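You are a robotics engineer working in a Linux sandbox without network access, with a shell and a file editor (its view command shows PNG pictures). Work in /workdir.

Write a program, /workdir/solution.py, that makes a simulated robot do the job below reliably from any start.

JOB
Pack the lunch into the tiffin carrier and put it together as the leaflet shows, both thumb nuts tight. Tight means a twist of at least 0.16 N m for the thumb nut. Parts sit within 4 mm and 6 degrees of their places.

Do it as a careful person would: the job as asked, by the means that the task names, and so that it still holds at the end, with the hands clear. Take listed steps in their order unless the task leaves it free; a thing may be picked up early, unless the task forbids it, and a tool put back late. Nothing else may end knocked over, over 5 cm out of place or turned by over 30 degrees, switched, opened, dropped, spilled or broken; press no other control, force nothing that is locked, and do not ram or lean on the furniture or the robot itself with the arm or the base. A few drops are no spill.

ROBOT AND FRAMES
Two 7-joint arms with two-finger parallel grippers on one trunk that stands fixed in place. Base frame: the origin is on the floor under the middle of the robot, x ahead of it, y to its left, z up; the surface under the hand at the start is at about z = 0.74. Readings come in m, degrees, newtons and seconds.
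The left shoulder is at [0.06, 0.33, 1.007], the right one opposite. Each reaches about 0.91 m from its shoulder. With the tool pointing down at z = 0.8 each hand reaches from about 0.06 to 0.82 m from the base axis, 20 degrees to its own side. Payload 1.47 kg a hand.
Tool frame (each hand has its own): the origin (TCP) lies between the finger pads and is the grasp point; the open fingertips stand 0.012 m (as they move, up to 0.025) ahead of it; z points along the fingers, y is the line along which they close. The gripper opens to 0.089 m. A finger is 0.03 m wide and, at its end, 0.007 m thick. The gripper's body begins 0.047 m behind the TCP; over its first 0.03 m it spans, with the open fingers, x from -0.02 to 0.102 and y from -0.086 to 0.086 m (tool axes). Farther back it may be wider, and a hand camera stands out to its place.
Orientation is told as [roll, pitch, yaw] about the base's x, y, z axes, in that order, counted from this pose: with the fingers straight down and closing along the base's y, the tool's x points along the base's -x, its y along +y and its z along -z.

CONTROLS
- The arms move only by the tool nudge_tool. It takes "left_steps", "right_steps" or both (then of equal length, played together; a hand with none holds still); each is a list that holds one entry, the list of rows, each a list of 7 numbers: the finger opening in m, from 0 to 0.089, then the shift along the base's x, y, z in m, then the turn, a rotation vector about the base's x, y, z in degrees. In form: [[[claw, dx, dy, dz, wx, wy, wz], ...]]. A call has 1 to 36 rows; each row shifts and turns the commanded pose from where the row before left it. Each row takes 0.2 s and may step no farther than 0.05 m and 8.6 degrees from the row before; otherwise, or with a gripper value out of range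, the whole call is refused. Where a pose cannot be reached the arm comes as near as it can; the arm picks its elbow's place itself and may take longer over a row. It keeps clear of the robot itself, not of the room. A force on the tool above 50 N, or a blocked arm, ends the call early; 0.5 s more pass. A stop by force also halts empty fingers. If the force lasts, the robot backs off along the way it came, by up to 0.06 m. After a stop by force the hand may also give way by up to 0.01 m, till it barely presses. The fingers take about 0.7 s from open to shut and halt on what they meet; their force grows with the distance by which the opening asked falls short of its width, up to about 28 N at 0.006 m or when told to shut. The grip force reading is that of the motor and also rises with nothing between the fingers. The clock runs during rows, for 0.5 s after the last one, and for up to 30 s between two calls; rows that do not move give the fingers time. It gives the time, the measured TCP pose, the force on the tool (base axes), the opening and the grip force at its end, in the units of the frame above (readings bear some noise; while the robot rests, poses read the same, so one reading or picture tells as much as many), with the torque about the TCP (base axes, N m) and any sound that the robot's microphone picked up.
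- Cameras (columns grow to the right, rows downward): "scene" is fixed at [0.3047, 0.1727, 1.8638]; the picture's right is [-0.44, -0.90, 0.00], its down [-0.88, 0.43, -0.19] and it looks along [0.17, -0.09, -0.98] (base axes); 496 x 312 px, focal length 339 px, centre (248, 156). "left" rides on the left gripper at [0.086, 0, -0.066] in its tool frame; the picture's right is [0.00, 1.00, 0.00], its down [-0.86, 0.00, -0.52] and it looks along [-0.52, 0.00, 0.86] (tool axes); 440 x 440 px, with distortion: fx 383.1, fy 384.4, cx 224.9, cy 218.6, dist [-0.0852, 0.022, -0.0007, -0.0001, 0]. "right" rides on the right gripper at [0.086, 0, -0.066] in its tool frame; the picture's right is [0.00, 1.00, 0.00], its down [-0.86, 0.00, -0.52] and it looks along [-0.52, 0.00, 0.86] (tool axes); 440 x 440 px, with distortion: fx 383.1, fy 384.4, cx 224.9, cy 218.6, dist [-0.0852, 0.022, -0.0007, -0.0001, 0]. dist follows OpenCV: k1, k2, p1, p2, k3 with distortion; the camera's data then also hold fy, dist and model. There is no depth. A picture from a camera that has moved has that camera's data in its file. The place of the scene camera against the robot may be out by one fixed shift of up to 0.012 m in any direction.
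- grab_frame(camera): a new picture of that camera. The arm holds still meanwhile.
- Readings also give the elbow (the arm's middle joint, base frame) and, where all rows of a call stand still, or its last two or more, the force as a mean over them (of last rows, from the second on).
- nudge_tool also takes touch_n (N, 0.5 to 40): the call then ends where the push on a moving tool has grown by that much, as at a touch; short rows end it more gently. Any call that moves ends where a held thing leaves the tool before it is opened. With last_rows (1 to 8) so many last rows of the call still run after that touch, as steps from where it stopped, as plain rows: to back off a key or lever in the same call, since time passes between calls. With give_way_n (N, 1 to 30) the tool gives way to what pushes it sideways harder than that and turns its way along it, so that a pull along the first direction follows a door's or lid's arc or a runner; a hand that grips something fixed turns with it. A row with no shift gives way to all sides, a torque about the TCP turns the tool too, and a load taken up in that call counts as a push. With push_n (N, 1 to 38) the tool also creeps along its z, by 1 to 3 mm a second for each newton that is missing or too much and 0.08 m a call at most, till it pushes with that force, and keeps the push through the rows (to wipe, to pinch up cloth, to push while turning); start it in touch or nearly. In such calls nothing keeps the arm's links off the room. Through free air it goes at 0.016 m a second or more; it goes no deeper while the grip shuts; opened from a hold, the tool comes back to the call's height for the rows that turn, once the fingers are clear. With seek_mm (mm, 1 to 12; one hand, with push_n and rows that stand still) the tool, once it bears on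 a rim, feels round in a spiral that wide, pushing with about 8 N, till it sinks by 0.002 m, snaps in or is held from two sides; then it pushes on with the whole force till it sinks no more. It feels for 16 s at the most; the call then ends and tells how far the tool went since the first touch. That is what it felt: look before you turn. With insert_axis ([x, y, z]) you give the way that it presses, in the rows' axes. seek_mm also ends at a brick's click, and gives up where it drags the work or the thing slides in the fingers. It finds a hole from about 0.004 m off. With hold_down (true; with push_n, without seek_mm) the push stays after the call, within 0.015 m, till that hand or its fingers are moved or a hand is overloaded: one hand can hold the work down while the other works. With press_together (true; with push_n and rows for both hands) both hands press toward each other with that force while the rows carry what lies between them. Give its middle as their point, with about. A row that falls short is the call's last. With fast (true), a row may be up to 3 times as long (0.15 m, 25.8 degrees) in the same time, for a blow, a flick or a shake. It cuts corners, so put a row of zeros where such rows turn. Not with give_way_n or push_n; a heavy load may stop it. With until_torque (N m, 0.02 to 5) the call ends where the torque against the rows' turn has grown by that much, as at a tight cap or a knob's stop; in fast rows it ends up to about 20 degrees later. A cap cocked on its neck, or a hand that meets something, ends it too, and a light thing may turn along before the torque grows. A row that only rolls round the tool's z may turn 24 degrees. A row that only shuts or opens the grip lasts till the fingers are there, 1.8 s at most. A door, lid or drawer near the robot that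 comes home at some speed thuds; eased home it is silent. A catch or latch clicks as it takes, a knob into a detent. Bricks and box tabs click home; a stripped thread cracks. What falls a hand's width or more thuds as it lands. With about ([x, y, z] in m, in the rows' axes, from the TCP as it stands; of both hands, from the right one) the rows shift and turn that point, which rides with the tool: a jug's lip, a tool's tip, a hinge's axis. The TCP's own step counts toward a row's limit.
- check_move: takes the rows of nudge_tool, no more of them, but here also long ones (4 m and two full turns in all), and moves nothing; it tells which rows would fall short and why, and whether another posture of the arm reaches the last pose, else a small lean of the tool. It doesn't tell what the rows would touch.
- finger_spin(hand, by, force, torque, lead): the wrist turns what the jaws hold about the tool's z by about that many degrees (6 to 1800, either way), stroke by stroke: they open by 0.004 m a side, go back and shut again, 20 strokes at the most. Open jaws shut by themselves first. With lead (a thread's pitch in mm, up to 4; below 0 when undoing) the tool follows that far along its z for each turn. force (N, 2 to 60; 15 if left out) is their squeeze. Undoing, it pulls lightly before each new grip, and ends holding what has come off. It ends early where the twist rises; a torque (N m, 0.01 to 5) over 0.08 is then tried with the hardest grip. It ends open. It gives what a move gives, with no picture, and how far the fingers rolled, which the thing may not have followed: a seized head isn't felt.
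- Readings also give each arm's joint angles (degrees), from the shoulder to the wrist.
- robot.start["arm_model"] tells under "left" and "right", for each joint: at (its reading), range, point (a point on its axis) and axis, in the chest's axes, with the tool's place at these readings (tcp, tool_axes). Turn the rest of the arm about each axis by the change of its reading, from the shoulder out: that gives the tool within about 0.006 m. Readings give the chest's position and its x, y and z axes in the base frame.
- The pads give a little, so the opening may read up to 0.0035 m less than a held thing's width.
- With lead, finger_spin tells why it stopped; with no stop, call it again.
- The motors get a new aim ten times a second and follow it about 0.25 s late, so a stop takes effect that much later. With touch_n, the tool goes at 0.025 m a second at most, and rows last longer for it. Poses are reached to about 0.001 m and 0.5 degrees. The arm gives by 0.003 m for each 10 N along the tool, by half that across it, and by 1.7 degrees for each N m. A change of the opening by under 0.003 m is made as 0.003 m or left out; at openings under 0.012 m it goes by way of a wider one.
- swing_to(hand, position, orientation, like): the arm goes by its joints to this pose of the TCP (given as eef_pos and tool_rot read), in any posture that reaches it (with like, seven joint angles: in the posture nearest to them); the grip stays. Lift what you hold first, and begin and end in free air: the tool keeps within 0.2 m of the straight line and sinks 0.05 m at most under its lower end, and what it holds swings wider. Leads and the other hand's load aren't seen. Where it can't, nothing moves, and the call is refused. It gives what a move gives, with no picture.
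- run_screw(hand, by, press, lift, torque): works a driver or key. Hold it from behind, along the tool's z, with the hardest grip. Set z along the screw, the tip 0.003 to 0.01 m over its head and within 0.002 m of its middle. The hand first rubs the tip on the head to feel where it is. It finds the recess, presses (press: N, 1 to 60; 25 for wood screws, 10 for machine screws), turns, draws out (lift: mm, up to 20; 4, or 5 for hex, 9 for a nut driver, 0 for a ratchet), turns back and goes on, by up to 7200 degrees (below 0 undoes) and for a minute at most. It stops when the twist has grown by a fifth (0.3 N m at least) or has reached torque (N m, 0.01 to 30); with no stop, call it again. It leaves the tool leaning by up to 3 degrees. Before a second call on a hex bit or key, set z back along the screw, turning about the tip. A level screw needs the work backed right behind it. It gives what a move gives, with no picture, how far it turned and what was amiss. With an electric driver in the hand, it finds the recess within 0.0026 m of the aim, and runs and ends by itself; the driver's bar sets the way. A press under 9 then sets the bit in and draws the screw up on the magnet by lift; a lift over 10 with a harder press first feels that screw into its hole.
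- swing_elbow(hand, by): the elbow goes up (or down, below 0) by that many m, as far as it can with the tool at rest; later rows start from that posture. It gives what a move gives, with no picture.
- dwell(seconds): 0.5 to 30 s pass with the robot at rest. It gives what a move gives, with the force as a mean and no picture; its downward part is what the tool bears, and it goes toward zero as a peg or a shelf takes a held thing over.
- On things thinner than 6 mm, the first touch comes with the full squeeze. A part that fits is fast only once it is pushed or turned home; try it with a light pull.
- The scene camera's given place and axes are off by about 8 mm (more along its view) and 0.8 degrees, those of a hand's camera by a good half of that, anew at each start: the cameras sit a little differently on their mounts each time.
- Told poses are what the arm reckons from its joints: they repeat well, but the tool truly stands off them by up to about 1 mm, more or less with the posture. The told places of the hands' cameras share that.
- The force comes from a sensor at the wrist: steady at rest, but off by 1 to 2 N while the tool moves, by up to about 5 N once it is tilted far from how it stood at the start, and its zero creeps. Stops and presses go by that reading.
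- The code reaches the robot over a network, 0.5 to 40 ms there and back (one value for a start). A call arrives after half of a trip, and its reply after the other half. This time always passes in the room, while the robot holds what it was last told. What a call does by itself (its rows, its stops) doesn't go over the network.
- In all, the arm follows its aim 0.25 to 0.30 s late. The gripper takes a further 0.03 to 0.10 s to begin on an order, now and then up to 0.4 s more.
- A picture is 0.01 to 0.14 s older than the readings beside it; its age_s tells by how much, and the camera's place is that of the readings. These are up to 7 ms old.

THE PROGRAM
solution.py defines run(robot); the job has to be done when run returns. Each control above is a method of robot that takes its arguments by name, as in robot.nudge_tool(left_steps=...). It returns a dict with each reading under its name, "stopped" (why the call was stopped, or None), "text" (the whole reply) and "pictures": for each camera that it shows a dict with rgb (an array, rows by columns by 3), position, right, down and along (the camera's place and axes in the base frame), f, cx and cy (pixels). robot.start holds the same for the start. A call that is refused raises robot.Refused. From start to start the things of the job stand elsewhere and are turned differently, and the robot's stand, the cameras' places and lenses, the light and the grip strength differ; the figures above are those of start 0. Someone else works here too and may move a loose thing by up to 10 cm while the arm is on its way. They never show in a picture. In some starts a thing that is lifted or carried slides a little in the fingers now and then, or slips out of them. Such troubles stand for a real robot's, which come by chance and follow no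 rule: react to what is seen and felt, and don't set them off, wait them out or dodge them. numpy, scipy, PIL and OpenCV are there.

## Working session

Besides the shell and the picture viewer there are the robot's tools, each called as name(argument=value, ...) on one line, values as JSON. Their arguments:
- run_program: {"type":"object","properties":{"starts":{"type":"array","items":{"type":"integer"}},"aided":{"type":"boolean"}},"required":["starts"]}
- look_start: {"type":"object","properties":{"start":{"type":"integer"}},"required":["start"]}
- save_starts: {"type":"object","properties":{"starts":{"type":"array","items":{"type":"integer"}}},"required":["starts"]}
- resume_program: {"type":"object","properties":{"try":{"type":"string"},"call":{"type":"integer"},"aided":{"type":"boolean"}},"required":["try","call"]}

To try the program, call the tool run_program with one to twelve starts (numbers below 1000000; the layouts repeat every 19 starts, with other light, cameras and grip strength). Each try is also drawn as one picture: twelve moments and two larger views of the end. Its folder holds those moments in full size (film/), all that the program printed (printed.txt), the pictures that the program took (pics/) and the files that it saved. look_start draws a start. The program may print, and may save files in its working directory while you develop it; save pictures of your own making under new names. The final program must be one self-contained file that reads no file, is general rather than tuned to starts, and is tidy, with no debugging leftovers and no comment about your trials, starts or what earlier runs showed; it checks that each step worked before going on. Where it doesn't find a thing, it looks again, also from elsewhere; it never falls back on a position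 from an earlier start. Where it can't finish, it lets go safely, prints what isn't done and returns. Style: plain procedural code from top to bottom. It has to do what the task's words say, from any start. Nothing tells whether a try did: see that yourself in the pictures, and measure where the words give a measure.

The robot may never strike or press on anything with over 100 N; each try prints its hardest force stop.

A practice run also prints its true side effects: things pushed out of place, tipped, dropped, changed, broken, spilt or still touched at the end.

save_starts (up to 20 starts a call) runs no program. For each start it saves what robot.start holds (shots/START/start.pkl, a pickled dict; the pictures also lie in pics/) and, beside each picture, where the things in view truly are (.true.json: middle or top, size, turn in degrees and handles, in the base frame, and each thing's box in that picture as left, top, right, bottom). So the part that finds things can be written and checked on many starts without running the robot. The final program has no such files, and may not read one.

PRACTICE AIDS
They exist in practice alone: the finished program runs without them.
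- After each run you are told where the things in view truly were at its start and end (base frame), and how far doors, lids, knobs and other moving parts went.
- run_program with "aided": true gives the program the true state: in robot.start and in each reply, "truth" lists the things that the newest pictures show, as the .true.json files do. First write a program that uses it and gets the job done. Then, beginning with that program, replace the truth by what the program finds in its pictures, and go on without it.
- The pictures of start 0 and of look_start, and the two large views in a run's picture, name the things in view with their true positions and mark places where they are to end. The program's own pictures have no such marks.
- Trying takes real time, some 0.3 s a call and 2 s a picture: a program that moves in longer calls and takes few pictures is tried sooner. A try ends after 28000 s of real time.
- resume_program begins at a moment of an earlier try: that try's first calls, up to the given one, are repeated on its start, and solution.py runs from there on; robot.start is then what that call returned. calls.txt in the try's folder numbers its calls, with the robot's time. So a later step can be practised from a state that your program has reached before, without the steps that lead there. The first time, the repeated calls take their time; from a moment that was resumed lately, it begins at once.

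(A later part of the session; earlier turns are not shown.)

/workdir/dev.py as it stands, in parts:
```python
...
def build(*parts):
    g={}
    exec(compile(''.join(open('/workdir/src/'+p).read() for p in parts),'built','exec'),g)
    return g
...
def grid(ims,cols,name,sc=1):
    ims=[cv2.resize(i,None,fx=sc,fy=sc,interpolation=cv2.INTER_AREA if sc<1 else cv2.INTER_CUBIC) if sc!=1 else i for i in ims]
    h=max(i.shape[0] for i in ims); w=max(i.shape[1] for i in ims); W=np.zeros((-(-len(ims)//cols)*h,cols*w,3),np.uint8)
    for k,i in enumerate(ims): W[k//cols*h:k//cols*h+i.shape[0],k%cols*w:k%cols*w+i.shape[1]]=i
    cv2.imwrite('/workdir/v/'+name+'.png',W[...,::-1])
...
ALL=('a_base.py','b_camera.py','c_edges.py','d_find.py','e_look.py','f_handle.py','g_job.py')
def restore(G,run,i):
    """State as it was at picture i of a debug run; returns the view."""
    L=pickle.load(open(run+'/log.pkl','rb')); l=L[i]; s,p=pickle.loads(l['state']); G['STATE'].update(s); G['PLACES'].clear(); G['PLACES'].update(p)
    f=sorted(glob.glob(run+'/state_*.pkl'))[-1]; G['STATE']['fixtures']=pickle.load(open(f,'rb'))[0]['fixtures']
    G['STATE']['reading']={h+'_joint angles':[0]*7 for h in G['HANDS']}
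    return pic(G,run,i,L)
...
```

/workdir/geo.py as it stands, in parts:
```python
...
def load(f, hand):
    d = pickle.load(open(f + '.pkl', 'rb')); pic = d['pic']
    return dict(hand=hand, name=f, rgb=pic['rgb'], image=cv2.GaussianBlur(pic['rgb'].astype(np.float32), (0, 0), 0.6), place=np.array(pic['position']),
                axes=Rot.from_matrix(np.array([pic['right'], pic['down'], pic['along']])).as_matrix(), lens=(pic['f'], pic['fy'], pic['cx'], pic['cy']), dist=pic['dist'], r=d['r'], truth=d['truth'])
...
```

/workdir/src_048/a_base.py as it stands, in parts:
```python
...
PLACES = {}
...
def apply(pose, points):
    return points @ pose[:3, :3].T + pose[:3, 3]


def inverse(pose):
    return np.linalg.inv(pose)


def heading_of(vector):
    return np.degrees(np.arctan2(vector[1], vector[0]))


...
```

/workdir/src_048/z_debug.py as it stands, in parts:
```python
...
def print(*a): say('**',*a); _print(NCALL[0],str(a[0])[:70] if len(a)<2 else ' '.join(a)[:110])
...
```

run_program(starts=[72,73,74,75,76,77,78,79,80,81,82,83], aided=true)

```text
start 72: the program ran to its end; ended at 1939 s after 1334 calls; force stops 0; side effects: none; picture: runs/049_start72/film.png
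truly, at the start (base frame, m): tiffin frame middle [0.502, 0.143, 0.838], turned 86.0 degrees; green tier middle [0.32, 0.508, 0.776], turned -157.0 degrees; yellow tier middle [0.308, 0.134, 0.766], turned 91.0 degrees; pink tier middle [0.638, 0.45, 0.774], turned 48.0 degrees; sticky rice parcel middle [0.339, -0.288, 0.764], turned 107.0 degrees; dressing pot middle [0.258, -0.023, 0.755], turned 9.0 degrees; sticky rice parcel middle [0.62, -0.094, 0.754], turned 175.0 degrees; peanut pot middle [0.262, -0.237, 0.755], turned -93.0 degrees; noodle salad helping middle [0.416, -0.109, 0.765], turned -89.0 degrees; tiffin lid middle [0.46, -0.23, 0.764], turned 90.0 degrees; carrying handle middle [0.565, -0.13, 0.788], turned 90.0 degrees; thumb nut middle [0.544, 0.272, 0.757], turned -55.0 degrees; thumb nut middle [0.441, 0.014, 0.747], turned 36.0 degrees; lunch board middle [0.44, -0.16, 0.745], turned -90.0 degrees; tier board middle [0.45, 0.4, 0.745], turned -90.0 degrees; tiffin leaflet middle [0.782, 0.082, 0.873], turned -93.0 degrees
truly, at the end (base frame, m): tiffin frame middle [0.481, 0.13, 0.838], turned 123.0 degrees; green tier middle [0.48, 0.128, 0.771], turned 123.0 degrees; yellow tier middle [0.48, 0.13, 0.819], turned 123.0 degrees; pink tier middle [0.481, 0.13, 0.867], turned -57.0 degrees; tiffin lid middle [0.48, 0.131, 0.901], turned 106.0 degrees; carrying handle middle [0.48, 0.13, 0.921], turned 123.0 degrees; thumb nut middle [0.439, 0.194, 0.93], turned -107.0 degrees; tier board middle [0.45, 0.4, 0.745], turned -90.0 degrees
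1329 The carrier is packed and both nuts are tight.

start 73: the program ran to its end; ended at 2100 s after 1622 calls; force stops 0; side effects: tiffin nut on the floor; picture: runs/049_start73/film.png
truly, at the start (base frame, m): tiffin frame middle [0.618, 0.042, 0.838], turned -94.0 degrees; green tier middle [0.518, 0.406, 0.776], turned 178.0 degrees; yellow tier middle [0.539, 0.265, 0.776], turned 177.0 degrees; pink tier middle [0.767, 0.376, 0.776], turned 35.0 degrees; sticky rice parcel middle [0.424, -0.365, 0.759], turned -166.0 degrees; dressing pot middle [0.433, -0.287, 0.761], turned 7.0 degrees; sticky rice parcel middle [0.49, 0.092, 0.754], turned -47.0 degrees; peanut pot middle [0.424, -0.118, 0.755], turned -114.0 degrees; noodle salad helping middle [0.58, -0.163, 0.765], turned 89.0 degrees; tiffin lid middle [0.618, -0.328, 0.764], turned 89.0 degrees; carrying handle middle [0.724, -0.23, 0.788], turned 89.0 degrees; thumb nut middle [0.421, -0.22, 0.747], turned 24.0 degrees; thumb nut middle [0.668, -0.141, 0.757], turned 68.0 degrees; lunch board middle [0.599, -0.258, 0.745], turned -91.0 degrees; tier board middle [0.623, 0.337, 0.745], turned -93.0 degrees
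truly, at the end (base frame, m): tiffin frame middle [0.522, 0.0, 0.838], turned -94.0 degrees; green tier middle [0.523, 0.0, 0.771], turned -94.0 degrees; yellow tier middle [0.523, -0.001, 0.819], turned -94.0 degrees; pink tier middle [0.522, 0.0, 0.867], turned 86.0 degrees; tiffin lid middle [0.523, -0.001, 0.901], turned 115.0 degrees; carrying handle middle [0.523, -0.001, 0.921], turned 86.0 degrees
1027 Setback: the nut 2 slipped out of the fingers.
1099 Setback: the nut 2 is not where it was.
1159 Setback: the nut 2 is not where it was.
1257 Setback: the nut 2 is not where it was.
1317 Setback: the nut 2 is not where it was.
1414 Setback: the right camera cannot be brought to see [0.73 0.65 0.75].
1554 Setback: the nut 2 is not held as it should be.
1617 Setback: the nut 2 is not where it was.
1617 Not done (gave up after 8 attempts): nut 2, tightening the nuts

start 74: the program ran to its end; ended at 1959 s after 1347 calls; force stops 0; side effects: none; picture: runs/049_start74/film.png
truly, at the start (base frame, m): tiffin frame middle [0.607, 0.14, 0.838], turned -166.0 degrees; green tier middle [0.508, 0.551, 0.776], turned -92.0 degrees; yellow tier middle [0.522, 0.366, 0.776], turned -178.0 degrees; pink tier middle [0.752, 0.509, 0.776], turned 158.0 degrees; sticky rice parcel middle [0.42, 0.089, 0.754], turned -149.0 degrees; dressing pot middle [0.45, -0.017, 0.765], turned -128.0 degrees; sticky rice parcel middle [0.639, 0.012, 0.764], turned -120.0 degrees; peanut pot middle [0.475, -0.103, 0.765], turned -170.0 degrees; noodle salad helping middle [0.568, -0.041, 0.765], turned 93.0 degrees; tiffin lid middle [0.617, -0.204, 0.764], turned 93.0 degrees; carrying handle middle [0.716, -0.098, 0.788], turned 93.0 degrees; thumb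 nut middle [0.402, -0.111, 0.747], turned -160.0 degrees; thumb nut middle [0.475, 0.166, 0.747], turned -34.0 degrees; lunch board middle [0.593, -0.135, 0.745], turned -87.0 degrees; tier board middle [0.599, 0.446, 0.745], turned -88.0 degrees
truly, at the end (base frame, m): tiffin frame middle [0.512, 0.096, 0.838], turned -56.0 degrees; green tier middle [0.513, 0.096, 0.771], turned 124.0 degrees; yellow tier middle [0.512, 0.096, 0.819], turned 124.0 degrees; pink tier middle [0.512, 0.097, 0.867], turned -56.0 degrees; tiffin lid middle [0.511, 0.097, 0.901], turned 112.0 degrees; carrying handle middle [0.513, 0.097, 0.921], turned 124.0 degrees; thumb nut middle [0.556, 0.033, 0.93], turned -162.0 degrees; tier board middle [0.599, 0.446, 0.745], turned -88.0 degrees
1342 The carrier is packed and both nuts are tight.

start 75: the program ran to its end; ended at 1874 s after 1305 calls; force stops 0; side effects: none; picture: runs/049_start75/film.png
truly, at the start (base frame, m): tiffin frame middle [0.633, 0.171, 0.838], turned -72.0 degrees; green tier middle [0.504, 0.537, 0.776], turned -177.0 degrees; yellow tier middle [0.512, 0.383, 0.776], turned -177.0 degrees; pink tier middle [0.726, 0.543, 0.776], turned 173.0 degrees; sticky rice parcel middle [0.471, 0.192, 0.754], turned -77.0 degrees; dressing pot middle [0.48, 0.077, 0.755], turned -139.0 degrees; sticky rice parcel middle [0.453, -0.171, 0.764], turned -93.0 degrees; peanut pot middle [0.416, -0.084, 0.755], turned 91.0 degrees; noodle salad helping middle [0.57, -0.015, 0.765], turned 90.0 degrees; tiffin lid middle [0.623, -0.181, 0.764], turned 96.0 degrees; carrying handle middle [0.715, -0.08, 0.788], turned 90.0 degrees; thumb nut middle [0.418, -0.019, 0.747], turned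 -82.0 degrees; thumb nut middle [0.793, 0.25, 0.747], turned -136.0 degrees; lunch board middle [0.59, -0.11, 0.745], turned -90.0 degrees; tier board middle [0.588, 0.464, 0.745], turned -87.0 degrees
truly, at the end (base frame, m): tiffin frame middle [0.549, -0.041, 0.848], turned -92.0 degrees; green tier middle [0.55, -0.042, 0.781], turned -92.0 degrees; yellow tier middle [0.55, -0.042, 0.829], turned 88.0 degrees; pink tier middle [0.549, -0.042, 0.877], turned 88.0 degrees; tiffin lid middle [0.549, -0.043, 0.911], turned 109.0 degrees; carrying handle middle [0.549, -0.042, 0.931], turned 88.0 degrees; thumb nut middle [0.546, -0.118, 0.94], turned 45.0 degrees; thumb nut middle [0.552, 0.036, 0.94], turned 160.0 degrees; tier board middle [0.588, 0.464, 0.745], turned -87.0 degrees
1300 The carrier is packed and both nuts are tight.

start 76: the program ran to its end; ended at 1930 s after 1365 calls; force stops 0; side effects: none; picture: runs/049_start76/film.png
truly, at the start (base frame, m): tiffin frame middle [0.596, 0.069, 0.838], turned -32.0 degrees; green tier middle [0.408, 0.451, 0.776], turned -153.0 degrees; yellow tier middle [0.634, 0.271, 0.776], turned -11.0 degrees; pink tier middle [0.657, 0.457, 0.776], turned 14.0 degrees; sticky rice parcel middle [0.423, -0.163, 0.764], turned 107.0 degrees; dressing pot middle [0.395, -0.271, 0.765], turned -109.0 degrees; sticky rice parcel middle [0.42, 0.003, 0.754], turned 122.0 degrees; peanut pot middle [0.39, -0.391, 0.76], turned 72.0 degrees; noodle salad helping middle [0.523, -0.135, 0.765], turned 87.0 degrees; tiffin lid middle [0.554, -0.302, 0.764], turned 87.0 degrees; carrying handle middle [0.665, -0.208, 0.788], turned 87.0 degrees; thumb nut middle [0.748, -0.041,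 0.747], turned 174.0 degrees; thumb nut middle [0.584, -0.137, 0.757], turned 162.0 degrees; tier board middle [0.532, 0.354, 0.745], turned -86.0 degrees; lunch board middle [0.538, -0.231, 0.745], turned -93.0 degrees; tiffin leaflet middle [0.91, 0.114, 0.873], turned -85.0 degrees
truly, at the end (base frame, m): tiffin frame middle [0.561, 0.035, 0.838], turned -78.0 degrees; green tier middle [0.561, 0.035, 0.771], turned 101.0 degrees; yellow tier middle [0.561, 0.036, 0.819], turned -78.0 degrees; pink tier middle [0.561, 0.036, 0.867], turned -79.0 degrees; tiffin lid middle [0.561, 0.037, 0.901], turned 128.0 degrees; carrying handle middle [0.56, 0.035, 0.921], turned 102.0 degrees; thumb nut middle [0.576, -0.04, 0.93], turned 150.0 degrees; thumb nut middle [0.545, 0.111, 0.93], turned 156.0 degrees; tier board middle [0.532, 0.354, 0.745], turned -86.0 degrees
611 Setback: the pink tier slipped out of the fingers.
1360 The carrier is packed and both nuts are tight.

start 77: the program ran to its end; ended at 1865 s after 1280 calls; force stops 0; side effects: none; picture: runs/049_start77/film.png
truly, at the start (base frame, m): tiffin frame middle [0.634, -0.022, 0.838], turned 176.0 degrees; green tier middle [0.466, 0.349, 0.776], turned -133.0 degrees; yellow tier middle [0.529, 0.171, 0.776], turned -178.0 degrees; pink tier middle [0.754, 0.304, 0.776], turned -54.0 degrees; sticky rice parcel middle [0.665, 0.089, 0.76], turned -88.0 degrees; dressing pot middle [0.417, -0.074, 0.755], turned -129.0 degrees; peanut pot middle [0.643, -0.301, 0.765], turned 178.0 degrees; noodle salad helping middle [0.528, -0.198, 0.765], turned -142.0 degrees; tiffin lid middle [0.595, -0.402, 0.764], turned 86.0 degrees; carrying handle middle [0.706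, -0.308, 0.788], turned 86.0 degrees; thumb nut middle [0.641, -0.126, 0.747], turned 77.0 degrees; thumb nut middle [0.767, -0.207, 0.747], turned 43.0 degrees; lunch board middle [0.579, -0.331, 0.745], turned -94.0 degrees; tier board middle [0.607, 0.25, 0.745], turned -88.0 degrees
truly, at the end (base frame, m): tiffin frame middle [0.527, -0.001, 0.838], turned 90.0 degrees; green tier middle [0.527, -0.001, 0.771], turned -90.0 degrees; yellow tier middle [0.528, -0.001, 0.819], turned 90.0 degrees; pink tier middle [0.528, -0.002, 0.867], turned -90.0 degrees; tiffin lid middle [0.528, -0.001, 0.901], turned 131.0 degrees; carrying handle middle [0.528, -0.001, 0.921], turned 90.0 degrees; thumb nut middle [0.527, 0.076, 0.93], turned 68.0 degrees; thumb nut middle [0.527, -0.078, 0.93], turned 33.0 degrees
1275 The carrier is packed and both nuts are tight.

start 78: the program ran to its end; ended at 1786 s after 1245 calls; force stops 0; side effects: lunch noodles broken; picture: runs/049_start78/film.png
truly, at the start (base frame, m): tiffin frame middle [0.525, 0.02, 0.838], turned -90.0 degrees; green tier middle [0.407, 0.385, 0.776], turned 177.0 degrees; yellow tier middle [0.402, 0.211, 0.776], turned -12.0 degrees; pink tier middle [0.582, 0.298, 0.776], turned 87.0 degrees; sticky rice parcel middle [0.348, 0.024, 0.754], turned 145.0 degrees; dressing pot middle [0.423, -0.057, 0.755], turned -12.0 degrees; sticky rice parcel middle [0.321, -0.078, 0.754], turned -155.0 degrees; peanut pot middle [0.377, -0.425, 0.761], turned -178.0 degrees; noodle salad helping middle [0.47, -0.165, 0.765], turned 90.0 degrees; tiffin lid middle [0.51, -0.33, 0.764], turned 90.0 degrees; carrying handle middle [0.615, -0.23, 0.788], turned 90.0 degrees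; thumb nut middle [0.55, -0.095, 0.747], turned 106.0 degrees; thumb nut middle [0.467, -0.43, 0.747], turned -23.0 degrees; tier board middle [0.483, 0.303, 0.745], turned -93.0 degrees; lunch board middle [0.49, -0.26, 0.745], turned -90.0 degrees; tiffin leaflet middle [0.787, -0.016, 0.873], turned -92.0 degrees
truly, at the end (base frame, m): tiffin frame middle [0.51, 0.048, 0.838], turned -73.0 degrees; green tier middle [0.51, 0.047, 0.771], turned 107.0 degrees; yellow tier middle [0.511, 0.049, 0.819], turned -73.0 degrees; pink tier middle [0.511, 0.049, 0.867], turned 107.0 degrees; tiffin lid middle [0.511, 0.05, 0.901], turned 138.0 degrees; carrying handle middle [0.511, 0.048, 0.921], turned 107.0 degrees; thumb nut middle [0.488, 0.122, 0.93], turned -126.0 degrees; thumb nut middle [0.533, -0.025, 0.93], turned 84.0 degrees; tier board middle [0.483, 0.303, 0.745], turned -93.0 degrees; lunch board middle [0.49, -0.26, 0.745], turned -90.0 degrees
1240 The carrier is packed and both nuts are tight.

start 79: the program ran to its end; ended at 2028 s after 1445 calls; force stops 0; side effects: none; picture: runs/049_start79/film.png
truly, at the start (base frame, m): tiffin frame middle [0.416, 0.119, 0.838], turned -79.0 degrees; green tier middle [0.326, 0.511, 0.776], turned -159.0 degrees; yellow tier middle [0.343, 0.323, 0.776], turned -90.0 degrees; pink tier middle [0.562, 0.433, 0.776], turned 111.0 degrees; sticky rice parcel middle [0.414, -0.335, 0.759], turned 6.0 degrees; dressing pot middle [0.5, -0.038, 0.765], turned 138.0 degrees; sticky rice parcel middle [0.267, 0.111, 0.754], turned 126.0 degrees; peanut pot middle [0.293, -0.344, 0.755], turned 97.0 degrees; noodle salad helping middle [0.42, -0.065, 0.765], turned 90.0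 degrees; tiffin lid middle [0.469, -0.208, 0.764], turned 1.0 degrees; carrying handle middle [0.565, -0.13, 0.788], turned 90.0 degrees; thumb nut middle [0.261, -0.22, 0.747], turned 165.0 degrees; thumb nut middle [0.336, -0.192, 0.757], turned 68.0 degrees; tier board middle [0.44, 0.416, 0.745], turned -89.0 degrees; lunch board middle [0.44, -0.16, 0.745], turned -90.0 degrees
truly, at the end (base frame, m): tiffin frame middle [0.415, 0.118, 0.838], turned -81.0 degrees; green tier middle [0.415, 0.117, 0.771], turned 99.0 degrees; yellow tier middle [0.416, 0.119, 0.819], turned -81.0 degrees; pink tier middle [0.416, 0.117, 0.867], turned 99.0 degrees; tiffin lid middle [0.415, 0.118, 0.901], turned 39.0 degrees; carrying handle middle [0.415, 0.119, 0.921], turned 99.0 degrees; thumb nut middle [0.427, 0.042, 0.93], turned 3.0 degrees; thumb nut middle [0.404, 0.195, 0.93], turned 94.0 degrees; tier board middle [0.44, 0.416, 0.745], turned -89.0 degrees
756 Setback: the lid slipped out of the fingers.
1440 The carrier is packed and both nuts are tight.

start 80: the program ran to its end; ended at 2248 s after 1517 calls; force stops 0; side effects: none; picture: runs/049_start80/film.png
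truly, at the start (base frame, m): tiffin frame middle [0.642, 0.112, 0.838], turned -113.0 degrees; green tier middle [0.541, 0.513, 0.776], turned -111.0 degrees; yellow tier middle [0.557, 0.33, 0.776], turned -176.0 degrees; pink tier middle [0.737, 0.346, 0.776], turned 86.0 degrees; sticky rice parcel middle [0.692, -0.049, 0.764], turned 89.0 degrees; dressing pot middle [0.462, -0.209, 0.76], turned -87.0 degrees; sticky rice parcel middle [0.486, 0.13, 0.754], turned -77.0 degrees; peanut pot middle [0.613, -0.344, 0.755], turned -136.0 degrees; noodle salad helping middle [0.62, -0.065, 0.765], turned 90.0 degrees; tiffin lid middle [0.66, -0.23, 0.764], turned 90.0 degrees; carrying handle middle [0.765, -0.13, 0.788], turned 90.0 degrees; thumb nut middle [0.83, 0.029, 0.747], turned 123.0 degrees; thumb nut middle [0.478, 0.045, 0.747], turned -87.0 degrees; lunch board middle [0.64, -0.16, 0.745], turned -90.0 degrees
truly, at the end (base frame, m): tiffin frame middle [0.545, 0.083, 0.838], turned -62.0 degrees; green tier middle [0.545, 0.082, 0.771], turned 118.0 degrees; yellow tier middle [0.545, 0.083, 0.819], turned 118.0 degrees; pink tier middle [0.545, 0.083, 0.867], turned -62.0 degrees; tiffin lid middle [0.545, 0.082, 0.901], turned 104.0 degrees; carrying handle middle [0.545, 0.083, 0.921], turned 118.0 degrees; thumb nut middle [0.581, 0.015, 0.93], turned -125.0 degrees; tier board middle [0.632, 0.412, 0.745], turned -86.0 degrees
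1512 The carrier is packed and both nuts are tight.

start 81: the program ran to its end; ended at 2158 s after 1544 calls; force stops 0; side effects: none; picture: runs/049_start81/film.png
truly, at the start (base frame, m): tiffin frame middle [0.573, 0.078, 0.838], turned -5.0 degrees; green tier middle [0.498, 0.458, 0.776], turned -6.0 degrees; yellow tier middle [0.485, 0.275, 0.776], turned 177.0 degrees; pink tier middle [0.681, 0.326, 0.776], turned 176.0 degrees; sticky rice parcel middle [0.472, -0.199, 0.764], turned 168.0 degrees; dressing pot middle [0.393, -0.315, 0.755], turned -138.0 degrees; sticky rice parcel middle [0.636, -0.04, 0.761], turned -138.0 degrees; peanut pot middle [0.461, -0.41, 0.755], turned -53.0 degrees; noodle salad helping middle [0.586, -0.13, 0.765], turned 11.0 degrees; tiffin lid middle [0.588, -0.275, 0.764], turned 91.0 degrees; carrying handle middle [0.691, -0.173, 0.788], turned 91.0 degrees; thumb nut middle [0.771, -0.142, 0.747], turned 62.0 degrees; thumb nut middle [0.747, -0.029, 0.747], turned 176.0 degrees; lunch board middle [0.566, -0.205, 0.745], turned -89.0 degrees; tier board middle [0.617, 0.368, 0.745], turned -95.0 degrees
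truly, at the end (base frame, m): tiffin frame middle [0.495, 0.052, 0.838], turned -72.0 degrees; green tier middle [0.495, 0.05, 0.771], turned -72.0 degrees; yellow tier middle [0.496, 0.051, 0.819], turned 108.0 degrees; pink tier middle [0.495, 0.051, 0.867], turned 108.0 degrees; tiffin lid middle [0.494, 0.052, 0.901], turned 143.0 degrees; carrying handle middle [0.495, 0.052, 0.921], turned 108.0 degrees; thumb nut middle [0.471, 0.125, 0.93], turned -34.0 degrees; thumb nut middle [0.52, -0.022, 0.93], turned -179.0 degrees; tier board middle [0.617, 0.368, 0.745], turned -95.0 degrees
1059 Setback: the nut 2 slipped out of the fingers.
1539 The carrier is packed and both nuts are tight.

start 82: the program ran to its end; ended at 2071 s after 1436 calls; force stops 0; side effects: none; picture: runs/049_start82/film.png
truly, at the start (base frame, m): tiffin frame middle [0.673, 0.101, 0.838], turned -78.0 degrees; green tier middle [0.558, 0.462, 0.776], turned 179.0 degrees; yellow tier middle [0.554, 0.308, 0.776], turned 179.0 degrees; pink tier middle [0.761, 0.47, 0.776], turned 154.0 degrees; sticky rice parcel middle [0.543, -0.412, 0.754], turned -5.0 degrees; dressing pot middle [0.694, -0.131, 0.765], turned 109.0 degrees; sticky rice parcel middle [0.466, 0.094, 0.754], turned 152.0 degrees; peanut pot middle [0.63, -0.385, 0.755], turned -99.0 degrees; noodle salad helping middle [0.62, -0.115, 0.765], turned 90.0 degrees; tiffin lid middle [0.66, -0.28, 0.764], turned 90.0 degrees; carrying handle middle [0.765, -0.18, 0.788], turned 90.0 degrees; thumb nut middle [0.458, -0.148, 0.747], turned -156.0 degrees; thumb nut middle [0.477, -0.349, 0.752], turned 88.0 degrees; lunch board middle [0.64, -0.21, 0.745], turned -90.0 degrees;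 tier board middle [0.636, 0.383, 0.745], turned -91.0 degrees
truly, at the end (base frame, m): tiffin frame middle [0.538, 0.036, 0.838], turned -83.0 degrees; green tier middle [0.539, 0.035, 0.771], turned 97.0 degrees; yellow tier middle [0.539, 0.036, 0.819], turned 97.0 degrees; pink tier middle [0.539, 0.036, 0.867], turned -83.0 degrees; tiffin lid middle [0.539, 0.037, 0.901], turned 127.0 degrees; carrying handle middle [0.538, 0.036, 0.921], turned 98.0 degrees; thumb nut middle [0.548, -0.04, 0.93], turned -177.0 degrees; thumb nut middle [0.528, 0.112, 0.93], turned 101.0 degrees
1431 The carrier is packed and both nuts are tight.

start 83: the program ran to its end; ended at 1156 s after 827 calls; force stops 0; side effects: none; picture: runs/049_start83/film.png
truly, at the start (base frame, m): tiffin frame middle [0.504, 0.11, 0.838], turned -88.0 degrees; green tier middle [0.351, 0.474, 0.776], turned 180.0 degrees; yellow tier middle [0.355, 0.298, 0.776], turned 166.0 degrees; pink tier middle [0.531, 0.395, 0.776], turned 90.0 degrees; sticky rice parcel middle [0.391, 0.026, 0.754], turned 115.0 degrees; dressing pot middle [0.497, -0.037, 0.765], turned 149.0 degrees; sticky rice parcel middle [0.617, -0.087, 0.754], turned 176.0 degrees; peanut pot middle [0.618, -0.217, 0.755], turned -71.0 degrees; noodle salad helping middle [0.42, -0.065, 0.765], turned 90.0 degrees; tiffin lid middle [0.46, -0.23, 0.764], turned 90.0 degrees; carrying handle middle [0.565, -0.13, 0.788], turned 90.0 degrees; thumb nut middle [0.634, 0.225, 0.747], turned 141.0 degrees; thumb nut middle [0.324, -0.336, 0.747], turned 106.0 degrees; lunch board middle [0.44, -0.16, 0.745], turned -90.0 degrees; tier board middle [0.431, 0.396, 0.745], turned -90.0 degrees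; tiffin leaflet middle [0.792, 0.117, 0.873], turned -82.0 degrees
truly, at the end (base frame, m): tiffin frame middle [0.573, 0.018, 0.854], turned 165.0 degrees; green tier middle [0.351, 0.474, 0.776], turned 180.0 degrees; yellow tier middle [0.355, 0.298, 0.776], turned 166.0 degrees; pink tier middle [0.531, 0.395, 0.776], turned 90.0 degrees; sticky rice parcel middle [0.391, 0.026, 0.754], turned 115.0 degrees; dressing pot middle [0.486, -0.037, 0.765], turned 141.0 degrees; sticky rice parcel middle [0.617, -0.09, 0.754], turned 176.0 degrees; peanut pot middle [0.618, -0.217, 0.755], turned -71.0 degrees; noodle salad helping middle [0.42, -0.065, 0.765], turned 90.0 degrees; tiffin lid middle [0.46, -0.23, 0.764], turned 90.0 degrees; carrying handle middle [0.572, -0.153, 0.788], turned 84.0 degrees; thumb nut middle [0.634, 0.225, 0.747], turned 141.0 degrees; thumb nut middle [0.324, -0.336, 0.747], turned 106.0 degrees; tier board middle [0.431, 0.396, 0.745], turned -90.0 degrees
173 Setback: the frame came down on something.
283 Setback: the frame is not where it was.
364 Setback: the frame is not where it was.
456 Setback: the frame is not where it was.
557 Setback: the frame is not where it was.
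638 Setback: the frame is not where it was.
730 Setback: the frame is not where it was.
822 Setback: the frame is not where it was.
822 Not done (gave up after 8 attempts): green tier, parcel 1, parcel 2, yellow tier, red pot, blue pot, pink tier
```

```bash
cd /workdir; head -24 runs/049_start83/dbg.txt | cut -c1-200; echo; grep -n -A14 "== install('noodles" runs/049_start78/dbg.txt | cut -c1-200; echo;  grep -n -A14 "== install('nut 2" runs/049_start73/dbg.txt | cut -c1-200
```

```text
   2    2s == explore()
  81   92s mount left [-2.02  1.41  1.31 -0.1   0.44  0.14  0.15  0.14] 0.82
 122  139s mount right [ 4.4   2.5   8.01  0.08 -0.05  0.25 -0.04  0.05] 1.00
 131  179s   wall -0.532 missing []
 131  179s == install('green tier',)
 140  190s look right frame at [0.504 0.11  0.838] err [ 0.1 -0.4  0.2] y0.1 t0/0
 147  200s   near frame True 36 m0.74 d2.6
 160  214s take right frame fit True c0.04 at [0.504 0.11  0.838] err [ 0.  -0.4  0.2] y0.0 t0/0 gap 0.0059 27.4
 164  217s held 37 moved [-0.  0.  0.] [ 0. -0. -0.] m0.01  [-53.7  -2.9  12.8] y49.9 t1/12
 173  226s   lower 29.0 left 25.8 z 0.9464 [-0.2, -0.1, -2.7] [-0.19, -0.03, 0.01]
 173  226s ** Setback: the frame came down on something.
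 179  231s held 38 moved [0. 0. 0.] [-0.  0. -0.] m0.03  [ 0.4 -0.4 85.6] y-0.1 t0/0
 188  239s   lower 29.0 left 25.9 z 0.9463 [0.4, 0.0, -0.4] [-0.29, 0.01, 0.04]
 189  240s   lower 21.3 left 21.5 z 0.9465 [0.1, 0.3, -1.1] [-0.18, 0.08, 0.03]
 274  363s   wall -0.532 missing []
 283  374s ** Setback: the frame is not where it was.
 355  477s   survey frame [-69.  92. -16.] 0 22
 355  477s   wall -0.532 missing []
 364  488s ** Setback: the frame is not where it was.
 447  612s   survey frame [-69.  92. -16.] 0 22
 447  612s   wall -0.532 missing []
 456  623s ** Setback: the frame is not where it was.
 548  755s   survey frame [-69.  92. -16.] 0 22
 548  755s   wall -0.532 missing []

84: 635  796s == install('noodles',)
85- 645  812s carrier right 115 [0.5128 0.0488 0.74  ] -73.23 m0.62/0.72  [ 0.8 -0.2  0.2] y-0.2 t0/0
86- 651  819s look right noodles at [ 0.47  -0.164  0.765] err [0.4 0.7 0. ] y-1.3 t0/0
87- 659  827s   near noodles True 118 m1.05 d1.6
88- 670  844s   stop nudge_tool stopped in row 2 (right hand): the held thing left the tool; the commanded pose is now the measured one
89- 672  847s   stop nudge_tool stopped in row 2 (right hand): the held thing left the tool; the commanded pose is now the measured one
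90- 679  856s take right noodles fit True c0.09 at [ 0.47  -0.165  0.765] err [-0.2  0.2  0. ] y-2.6 t0/0 gap 0.0459 4.0
91- 682  858s held 119 moved [0. 0. 0.] [-0.  0. -0.] m0.00  [ 0.4 -0.7  1.2] y-0.2 t0/0
92- 682  858s   seen 0.95
93- 692  872s   lower 72.7 left 0.7 z 0.8778 [0.1, 0.4, 0.6] [-0.03, -0.02, 0.0]
94- 707  889s carrier right 123 [0.5129 0.0489 0.74  ] -73.21 m0.65/0.71  [ 0.9 -0.1  0.2] y-0.2 t0/0
95- 707  889s confirm noodles m0.98 fit [2.5 0.2 0. ] -1 t0 seat  [ 0.9 -1.1  0. ] y-0.2 t0/0
96- 707  889s == install('lid',)
97- 716  898s carrier right 126 [0.513  0.0491 0.74  ] -73.15 m0.65/0.74  [1.  0.1 0.2] y-0.1 t0/0
98- 722  905s look right lid at [ 0.511 -0.33   0.764] err [ 0.7 -0.4  0.5] y0.0 t0/0

145: 991 1367s == install('nut 2',)
146-1000 1375s carrier right 172 [5.22e-01 5.00e-04 7.40e-01] 86.31 m0.50/0.78  [-0.   0.5  0.2] y0.3 t0/0
147-1006 1381s look right nut 2 at [ 0.421 -0.22   0.747] err [ 0.2 -0.1  0. ] y0.0 t0/0
148-1014 1391s   near nut 2 True 175 m0.97 d0.9
149-1027 1405s ** Setback: the nut 2 slipped out of the fingers.
150-1083 1468s   survey nut 2 [209. 213.  -5.] 97 0
151-1083 1468s   wall -0.634 missing []
152-1093 1481s carrier left 195 [ 5.226e-01 -2.000e-04  7.400e-01] 85.65 m0.59/0.78  [ 0.6 -0.2  0.2] y-0.3 t0/0
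153-1099 1488s ** Setback: the nut 2 is not where it was.
154-1143 1530s   survey nut 2 [ 195.  646. -178.] 97 0
155-1143 1530s   wall -0.634 missing []
156-1153 1546s carrier left 213 [ 5.226e-01 -3.000e-04  7.400e-01] 85.69 m0.63/0.81  [ 0.6 -0.3  0.2] y-0.3 t0/0
157-1159 1554s ** Setback: the nut 2 is not where it was.
158-1241 1651s   survey nut 2 [ 195.  646. -178.] 97 0
159-1241 1651s   wall -0.632 missing []
```

View /workdir/runs/049_start83/film.png

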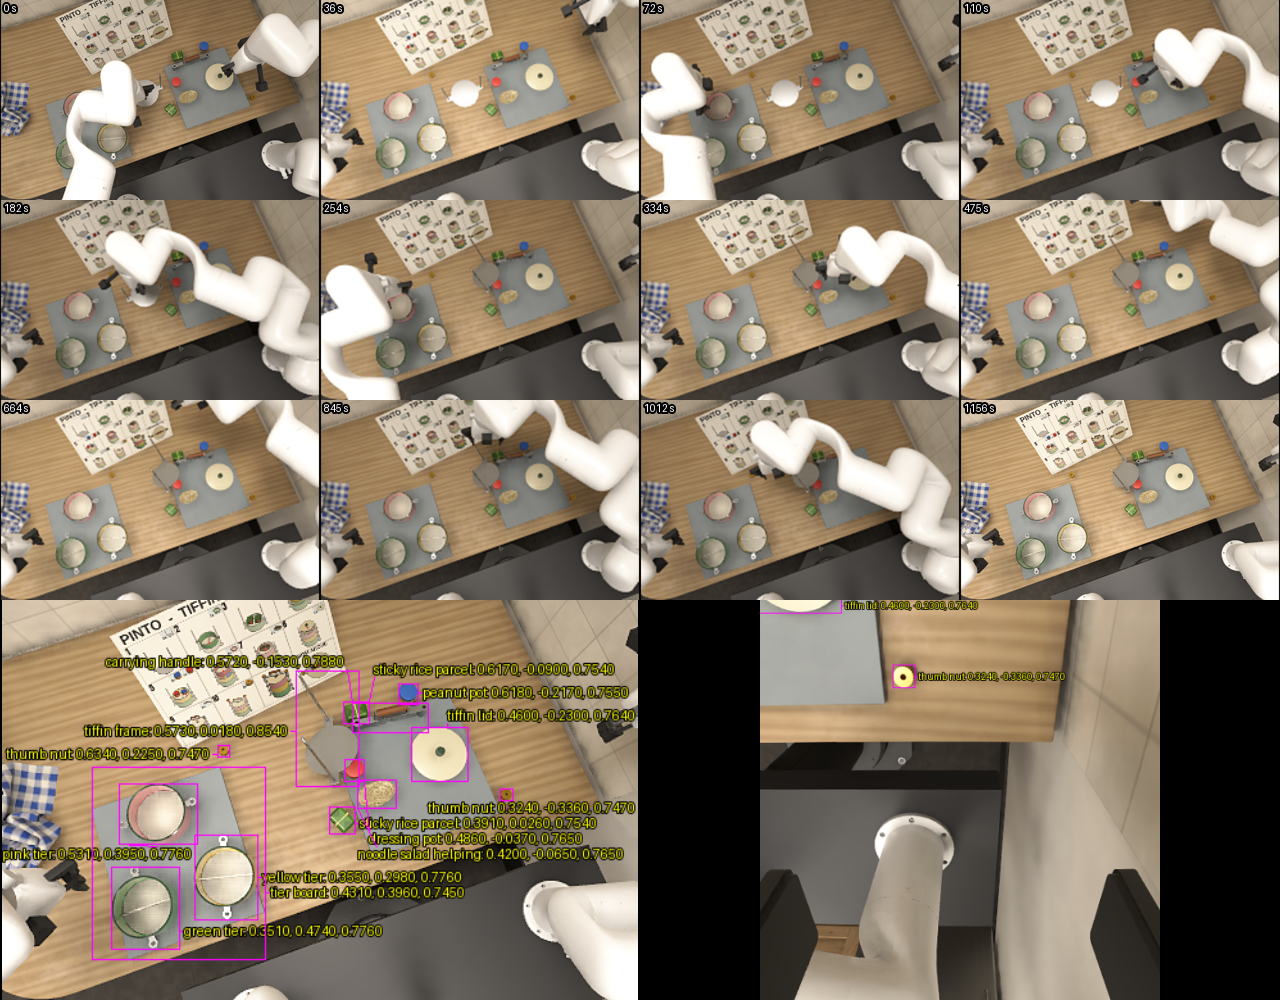

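```bash
cd /workdir && grep -h -A2 "take .* frame" runs/0{29,32,47,49}_*/dbg.txt | grep "held" | awk '{print $(NF-1),$NF}' | tr '\n' ';'; echo; cat > /tmp/t.py <<'EOF'
import sys; sys.path.insert(0,'/workdir')
from dev import *
G=build(*ALL); globals().update({k:v for k,v in G.items() if k not in('grid',)})
ims=[]
for run,idx in (('049_start83',(36,37,38)),('049_start82',None),('049_start80',None),('049_start74',None)):
    run='runs/'+run; L=pickle.load(open(run+'/log.pkl','rb'))
    for i in idx or [i for i,l in enumerate(L) if l['tag']=='held frame']:
        v=restore(G,run,i); ims.append(v['rgb']); print(run,i,v['tool'][:3,3].round(3),round(heading_of(v['tool'][:3,0])),[(t['centre'],t['yaw'],t['tilt']) for t in v['truth'] if 'frame' in t['name']], PLACES['frame'][:3,3].round(3))
grid(ims,3,'a',0.8)
EOF
python /tmp/t.py; sed -n 155,175p runs/049_start83/calls.txt | tr '\n' ';'
```

```text
y0.6 t0/1;y-0.2 t0/1;y0.7 t1/1;y0.6 t0/1;y-0.0 t1/1;y1.0 t0/1;y-1.1 t0/1;y-3.0 t0/1;y-0.7 t0/1;y0.1 t0/1;y0.4 t0/1;y-1.2 t0/1;y-16.4 t0/8;y-0.4 t0/1;y-0.2 t0/1;y0.4 t0/1;y0.6 t0/1;y0.7 t0/1;y0.3 t0/0;y79.9 t0/30;y-1.0 t0/1;y1.5 t0/1;y0.5 t0/1;y-0.1 t0/0;y-3.0 t0/1;y0.3 t0/1;y3.6 t0/1;y-0.8 t0/1;y-16.1 t0/7;y-0.2 t0/1;y0.7 t0/1;y0.9 t0/1;y-0.2 t0/1;y0.2 t0/1;y3.0 t0/1;y49.9 t1/12;
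runs/049_start83 36 [0.507 0.033 0.954] 2 [([0.504, 0.11, 0.838], -88.0, 0)] [0.504 0.11  0.74 ]
runs/049_start83 37 [0.38  0.082 1.009] 35 [([0.389, 0.148, 0.91], -105.0, 12)] [0.504 0.11  0.74 ]
runs/049_start83 38 [0.507 0.033 1.01 ] 2 [([0.539, 0.019, 0.892], 168.0, 31)] [0.504 0.11  0.74 ]
runs/049_start82 39 [0.528 0.11  1.01 ] 12 [([0.54, 0.035, 0.922], -81.0, 1)] [0.673 0.101 0.74 ]
runs/049_start80 44 [0.507 0.15  1.009] 29 [([0.545, 0.084, 0.922], -61.0, 1)] [0.642 0.112 0.74 ]
runs/049_start74 44 [0.556 0.035 1.009] 34 [([0.511, 0.097, 0.921], -55.0, 1)] [0.607 0.139 0.74 ]
155 208.9 s nudge_tool;156 209.6 s nudge_tool;157 210.7 s nudge_tool;158 211.9 s nudge_tool;159 213.3 s nudge_tool;160 214.4 s nudge_tool;161 215.7 s swing_to;162 216.6 s nudge_tool;163 217.3 s nudge_tool;164 217.4 s grab_frame;165 218.7 s nudge_tool;166 219.5 s nudge_tool;167 220.4 s nudge_tool;168 221.1 s nudge_tool;169 222.1 s nudge_tool;170 222.8 s nudge_tool;171 223.7 s nudge_tool;172 224.5 s nudge_tool;173 225.6 s nudge_tool;174 226.8 s nudge_tool;175 227.9 s nudge_tool;
```

View /workdir/v/a.png

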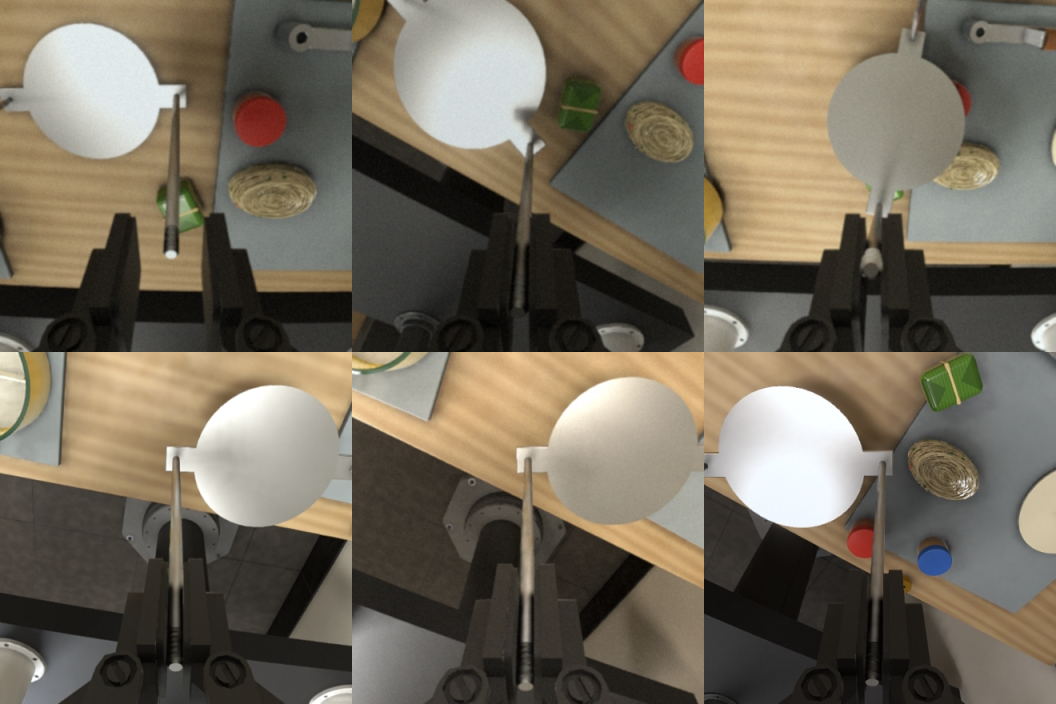

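```bash
cd /workdir && cat > /tmp/t.py <<'EOF'
import sys; sys.path.insert(0,'/workdir')
from dev import *
G=build(*ALL); globals().update({k:v for k,v in G.items() if k not in('grid',)})
R=[]
for run in sorted(glob.glob('runs/0*_start*')):
    if not os.path.exists(run+'/log.pkl') or not os.path.exists(run+'/dbg.txt'): continue
    L=pickle.load(open(run+'/log.pkl','rb')); C=[l.split() for l in open(run+'/calls.txt')]
    for i in [i for i,l in enumerate(L) if l['tag']=='held frame' and L[i-1]['tag']=='hover frame' and l['truth'] and 'call' in l]:
        a,b=L[i-1],L[i]; ta,tb=[[t for t in l['truth'] if 'frame' in t['name']][0] for l in (a,b)]
        rel=lambda l,t:t['yaw']-heading_of(l['tool'][:3,0])
        d=(inverse(a['tool'])@b['tool']); c=b['call']
        sw=[float(C[k][1])-float(C[k-1][1]) for k in range(c-8,c) if C[k][3]=='swing_to']
        g=[l.split()[-2:] for l in open(run+'/dbg.txt') if ' take ' in l and ' frame ' in l][0]
        side=apply(inverse(a['tool']),np.array(ta['centre']))[1]
        R.append((abs((rel(b,tb)-rel(a,ta)+180)%360-180),'%s %s roll %.0f tilt %d  d(tool) %s turn %.0f swing %s side %.2f grip %s'%(run[5:],a['hand'][0],(rel(b,tb)-rel(a,ta)+180)%360-180,tb['tilt'],d[:2,3].round(2),heading_of(d[:3,0]),np.round(sw,1),side,g)))
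for r in sorted(R)[::-1]: print(r[1])
EOF
python /tmp/t.py
```

```text
047_start64 r roll -80 tilt 30  d(tool) [-0.12 -0.05] turn -33 swing [1.3] side -0.08 grip ['0.0061', '27.2']
049_start83 r roll -50 tilt 12  d(tool) [-0.12 -0.05] turn -33 swing [1.3] side -0.08 grip ['0.0059', '27.4']
017_start7 r roll -18 tilt 5  d(tool) [-0.12 -0.05] turn -33 swing [1.4] side -0.08 grip ['0.006', '22.0']
032_start56 l roll 17 tilt 8  d(tool) [-0.11  0.19] turn 35 swing [1.2] side 0.08 grip ['0.0061', '25.6']
049_start75 l roll 16 tilt 7  d(tool) [-0.11  0.19] turn 34 swing [1.9] side 0.08 grip ['0.006', '27.6']
023_start6 l roll -4 tilt 2  d(tool) [-0.14  0.04] turn 0 swing [2.2] side 0.08 grip ['0.006', '24.0']
049_start73 l roll -4 tilt 1  d(tool) [-0.09  0.05] turn -5 swing [1.3] side 0.08 grip ['0.006', '24.7']
032_start50 l roll 3 tilt 1  d(tool) [-0.08  0.22] turn 16 swing [1.2] side 0.08 grip ['0.0059', '27.1']
023_start12 l roll 3 tilt 1  d(tool) [-0.08  0.22] turn 16 swing [1.9] side 0.08 grip ['0.0061', '21.6']
047_start69 l roll 3 tilt 1  d(tool) [-0.08  0.22] turn 16 swing [1.3] side 0.08 grip ['0.0059', '28.0']
049_start82 l roll -3 tilt 1  d(tool) [-0.14  0.04] turn -0 swing [1.6] side 0.08 grip ['0.0061', '27.1']
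017_start6 l roll -3 tilt 1  d(tool) [-0.14  0.04] turn 0 swing [1.5] side 0.08 grip ['0.006', '23.7']
032_start44 l roll 2 tilt 1  d(tool) [-0.14  0.04] turn 1 swing [2.1] side 0.08 grip ['0.0061', '27.6']
047_start66 r roll -1 tilt 1  d(tool) [ 0.03 -0.07] turn 60 swing [2.] side 0.08 grip ['0.0059', '23.6']
047_start57 l roll 1 tilt 1  d(tool) [0.01 0.01] turn 47 swing [1.7] side 0.08 grip ['0.0059', '25.0']
047_start65 l roll 1 tilt 1  d(tool) [-0.09  0.18] turn -109 swing [2.9] side 0.08 grip ['0.0059', '27.5']
049_start76 l roll 1 tilt 1  d(tool) [0.01 0.01] turn 47 swing [1.6] side 0.08 grip ['0.0059', '28.0']
029_start9 r roll -1 tilt 1  d(tool) [ 0.03 -0.07] turn 60 swing [2.1] side 0.08 grip ['0.006', '27.8']
029_start5 r roll -1 tilt 1  d(tool) [ 0.04 -0.03] turn 67 swing [2.1] side 0.08 grip ['0.0059', '22.4']
032_start55 l roll 1 tilt 1  d(tool) [ 0.07 -0.01] turn -111 swing [3.] side -0.08 grip ['0.006', '27.3']
032_start51 l roll 1 tilt 1  d(tool) [0.1 0. ] turn -92 swing [2.7] side -0.08 grip ['0.0059', '27.5']
049_start78 r roll -1 tilt 1  d(tool) [ 0.01 -0.03] turn -18 swing [1.1] side -0.08 grip ['0.0059', '27.6']
023_start4 l roll 1 tilt 1  d(tool) [-0.14  0.1 ] turn -51 swing [1.9] side 0.08 grip ['0.006', '21.8']
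029_start4 l roll -1 tilt 1  d(tool) [-0.14  0.1 ] turn -52 swing [2.] side 0.08 grip ['0.006', '21.7']
049_start74 l roll 1 tilt 1  d(tool) [ 0.09 -0.  ] turn -110 swing [3.] side -0.08 grip ['0.0061', '27.8']
032_start56 l roll 1 tilt 1  d(tool) [0.01 0.01] turn 17 swing [1.3] side 0.08 grip ['0.0061', '25.6']
047_start61 l roll -1 tilt 1  d(tool) [-0.14  0.09] turn -52 swing [2.7] side 0.08 grip ['0.0061', '25.2']
049_start77 r roll -1 tilt 1  d(tool) [ 0.09 -0.04] turn 85 swing [2.6] side 0.08 grip ['0.006', '26.9']
047_start59 r roll -1 tilt 1  d(tool) [ 0.01 -0.03] turn -18 swing [1.1] side -0.08 grip ['0.0059', '24.0']
023_start2 r roll 1 tilt 1  d(tool) [ 0.01 -0.03] turn -17 swing [1.] side -0.08 grip ['0.006', '25.1']
023_start11 l roll 1 tilt 1  d(tool) [0.13 0.06] turn -83 swing [3.4] side -0.08 grip ['0.006', '27.7']
047_start68 l roll 1 tilt 0  d(tool) [0.13 0.04] turn -83 swing [2.8] side -0.08 grip ['0.0059', '27.8']
032_start54 l roll -0 tilt 1  d(tool) [-0.09  0.05] turn -4 swing [1.1] side 0.08 grip ['0.006', '27.0']
032_start53 r roll 0 tilt 1  d(tool) [ 0.03 -0.  ] turn -39 swing [1.5] side -0.08 grip ['0.006', '27.2']
017_start1 r roll -0 tilt 1  d(tool) [ 0.09 -0.04] turn 86 swing [2.7] side 0.08 grip ['0.006', '22.6']
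023_start15 r roll -0 tilt 1  d(tool) [ 0.03 -0.  ] turn -38 swing [1.7] side -0.08 grip ['0.0059', '27.6']
047_start67 r roll -0 tilt 1  d(tool) [0.03 0.03] turn -17 swing [1.1] side -0.08 grip ['0.006', '28.2']
029_start2 r roll 0 tilt 1  d(tool) [ 0.01 -0.03] turn -18 swing [1.] side -0.08 grip ['0.006', '24.9']
047_start58 r roll -0 tilt 1  d(tool) [ 0.09 -0.04] turn 86 swing [3.3] side 0.08 grip ['0.0059', '25.9']
049_start81 r roll -0 tilt 1  d(tool) [ 0.04 -0.03] turn 68 swing [2.1] side 0.08 grip ['0.0059', '24.7']
029_start8 l roll 0 tilt 1  d(tool) [-0.09  0.18] turn -109 swing [3.] side 0.08 grip ['0.006', '28.0']
017_start4 l roll 0 tilt 1  d(tool) [-0.14  0.1 ] turn -52 swing [2.7] side 0.08 grip ['0.006', '21.7']
029_start10 r roll -0 tilt 1  d(tool) [0.03 0.04] turn -17 swing [1.2] side -0.08 grip ['0.006', '27.4']
049_start72 r roll 0 tilt 1  d(tool) [ 0.03 -0.  ] turn -39 swing [1.5] side -0.08 grip ['0.006', '26.9']
049_start80 l roll 0 tilt 1  d(tool) [-0.14  0.1 ] turn -52 swing [2.] side 0.08 grip ['0.006', '27.4']
047_start62 r roll 0 tilt 0  d(tool) [ 0.03 -0.03] turn 68 swing [2.2] side 0.08 grip ['0.006', '27.8']
017_start0 l roll 0 tilt 1  d(tool) [0.   0.03] turn 52 swing [1.8] side 0.08 grip ['0.006', '27.3']
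```

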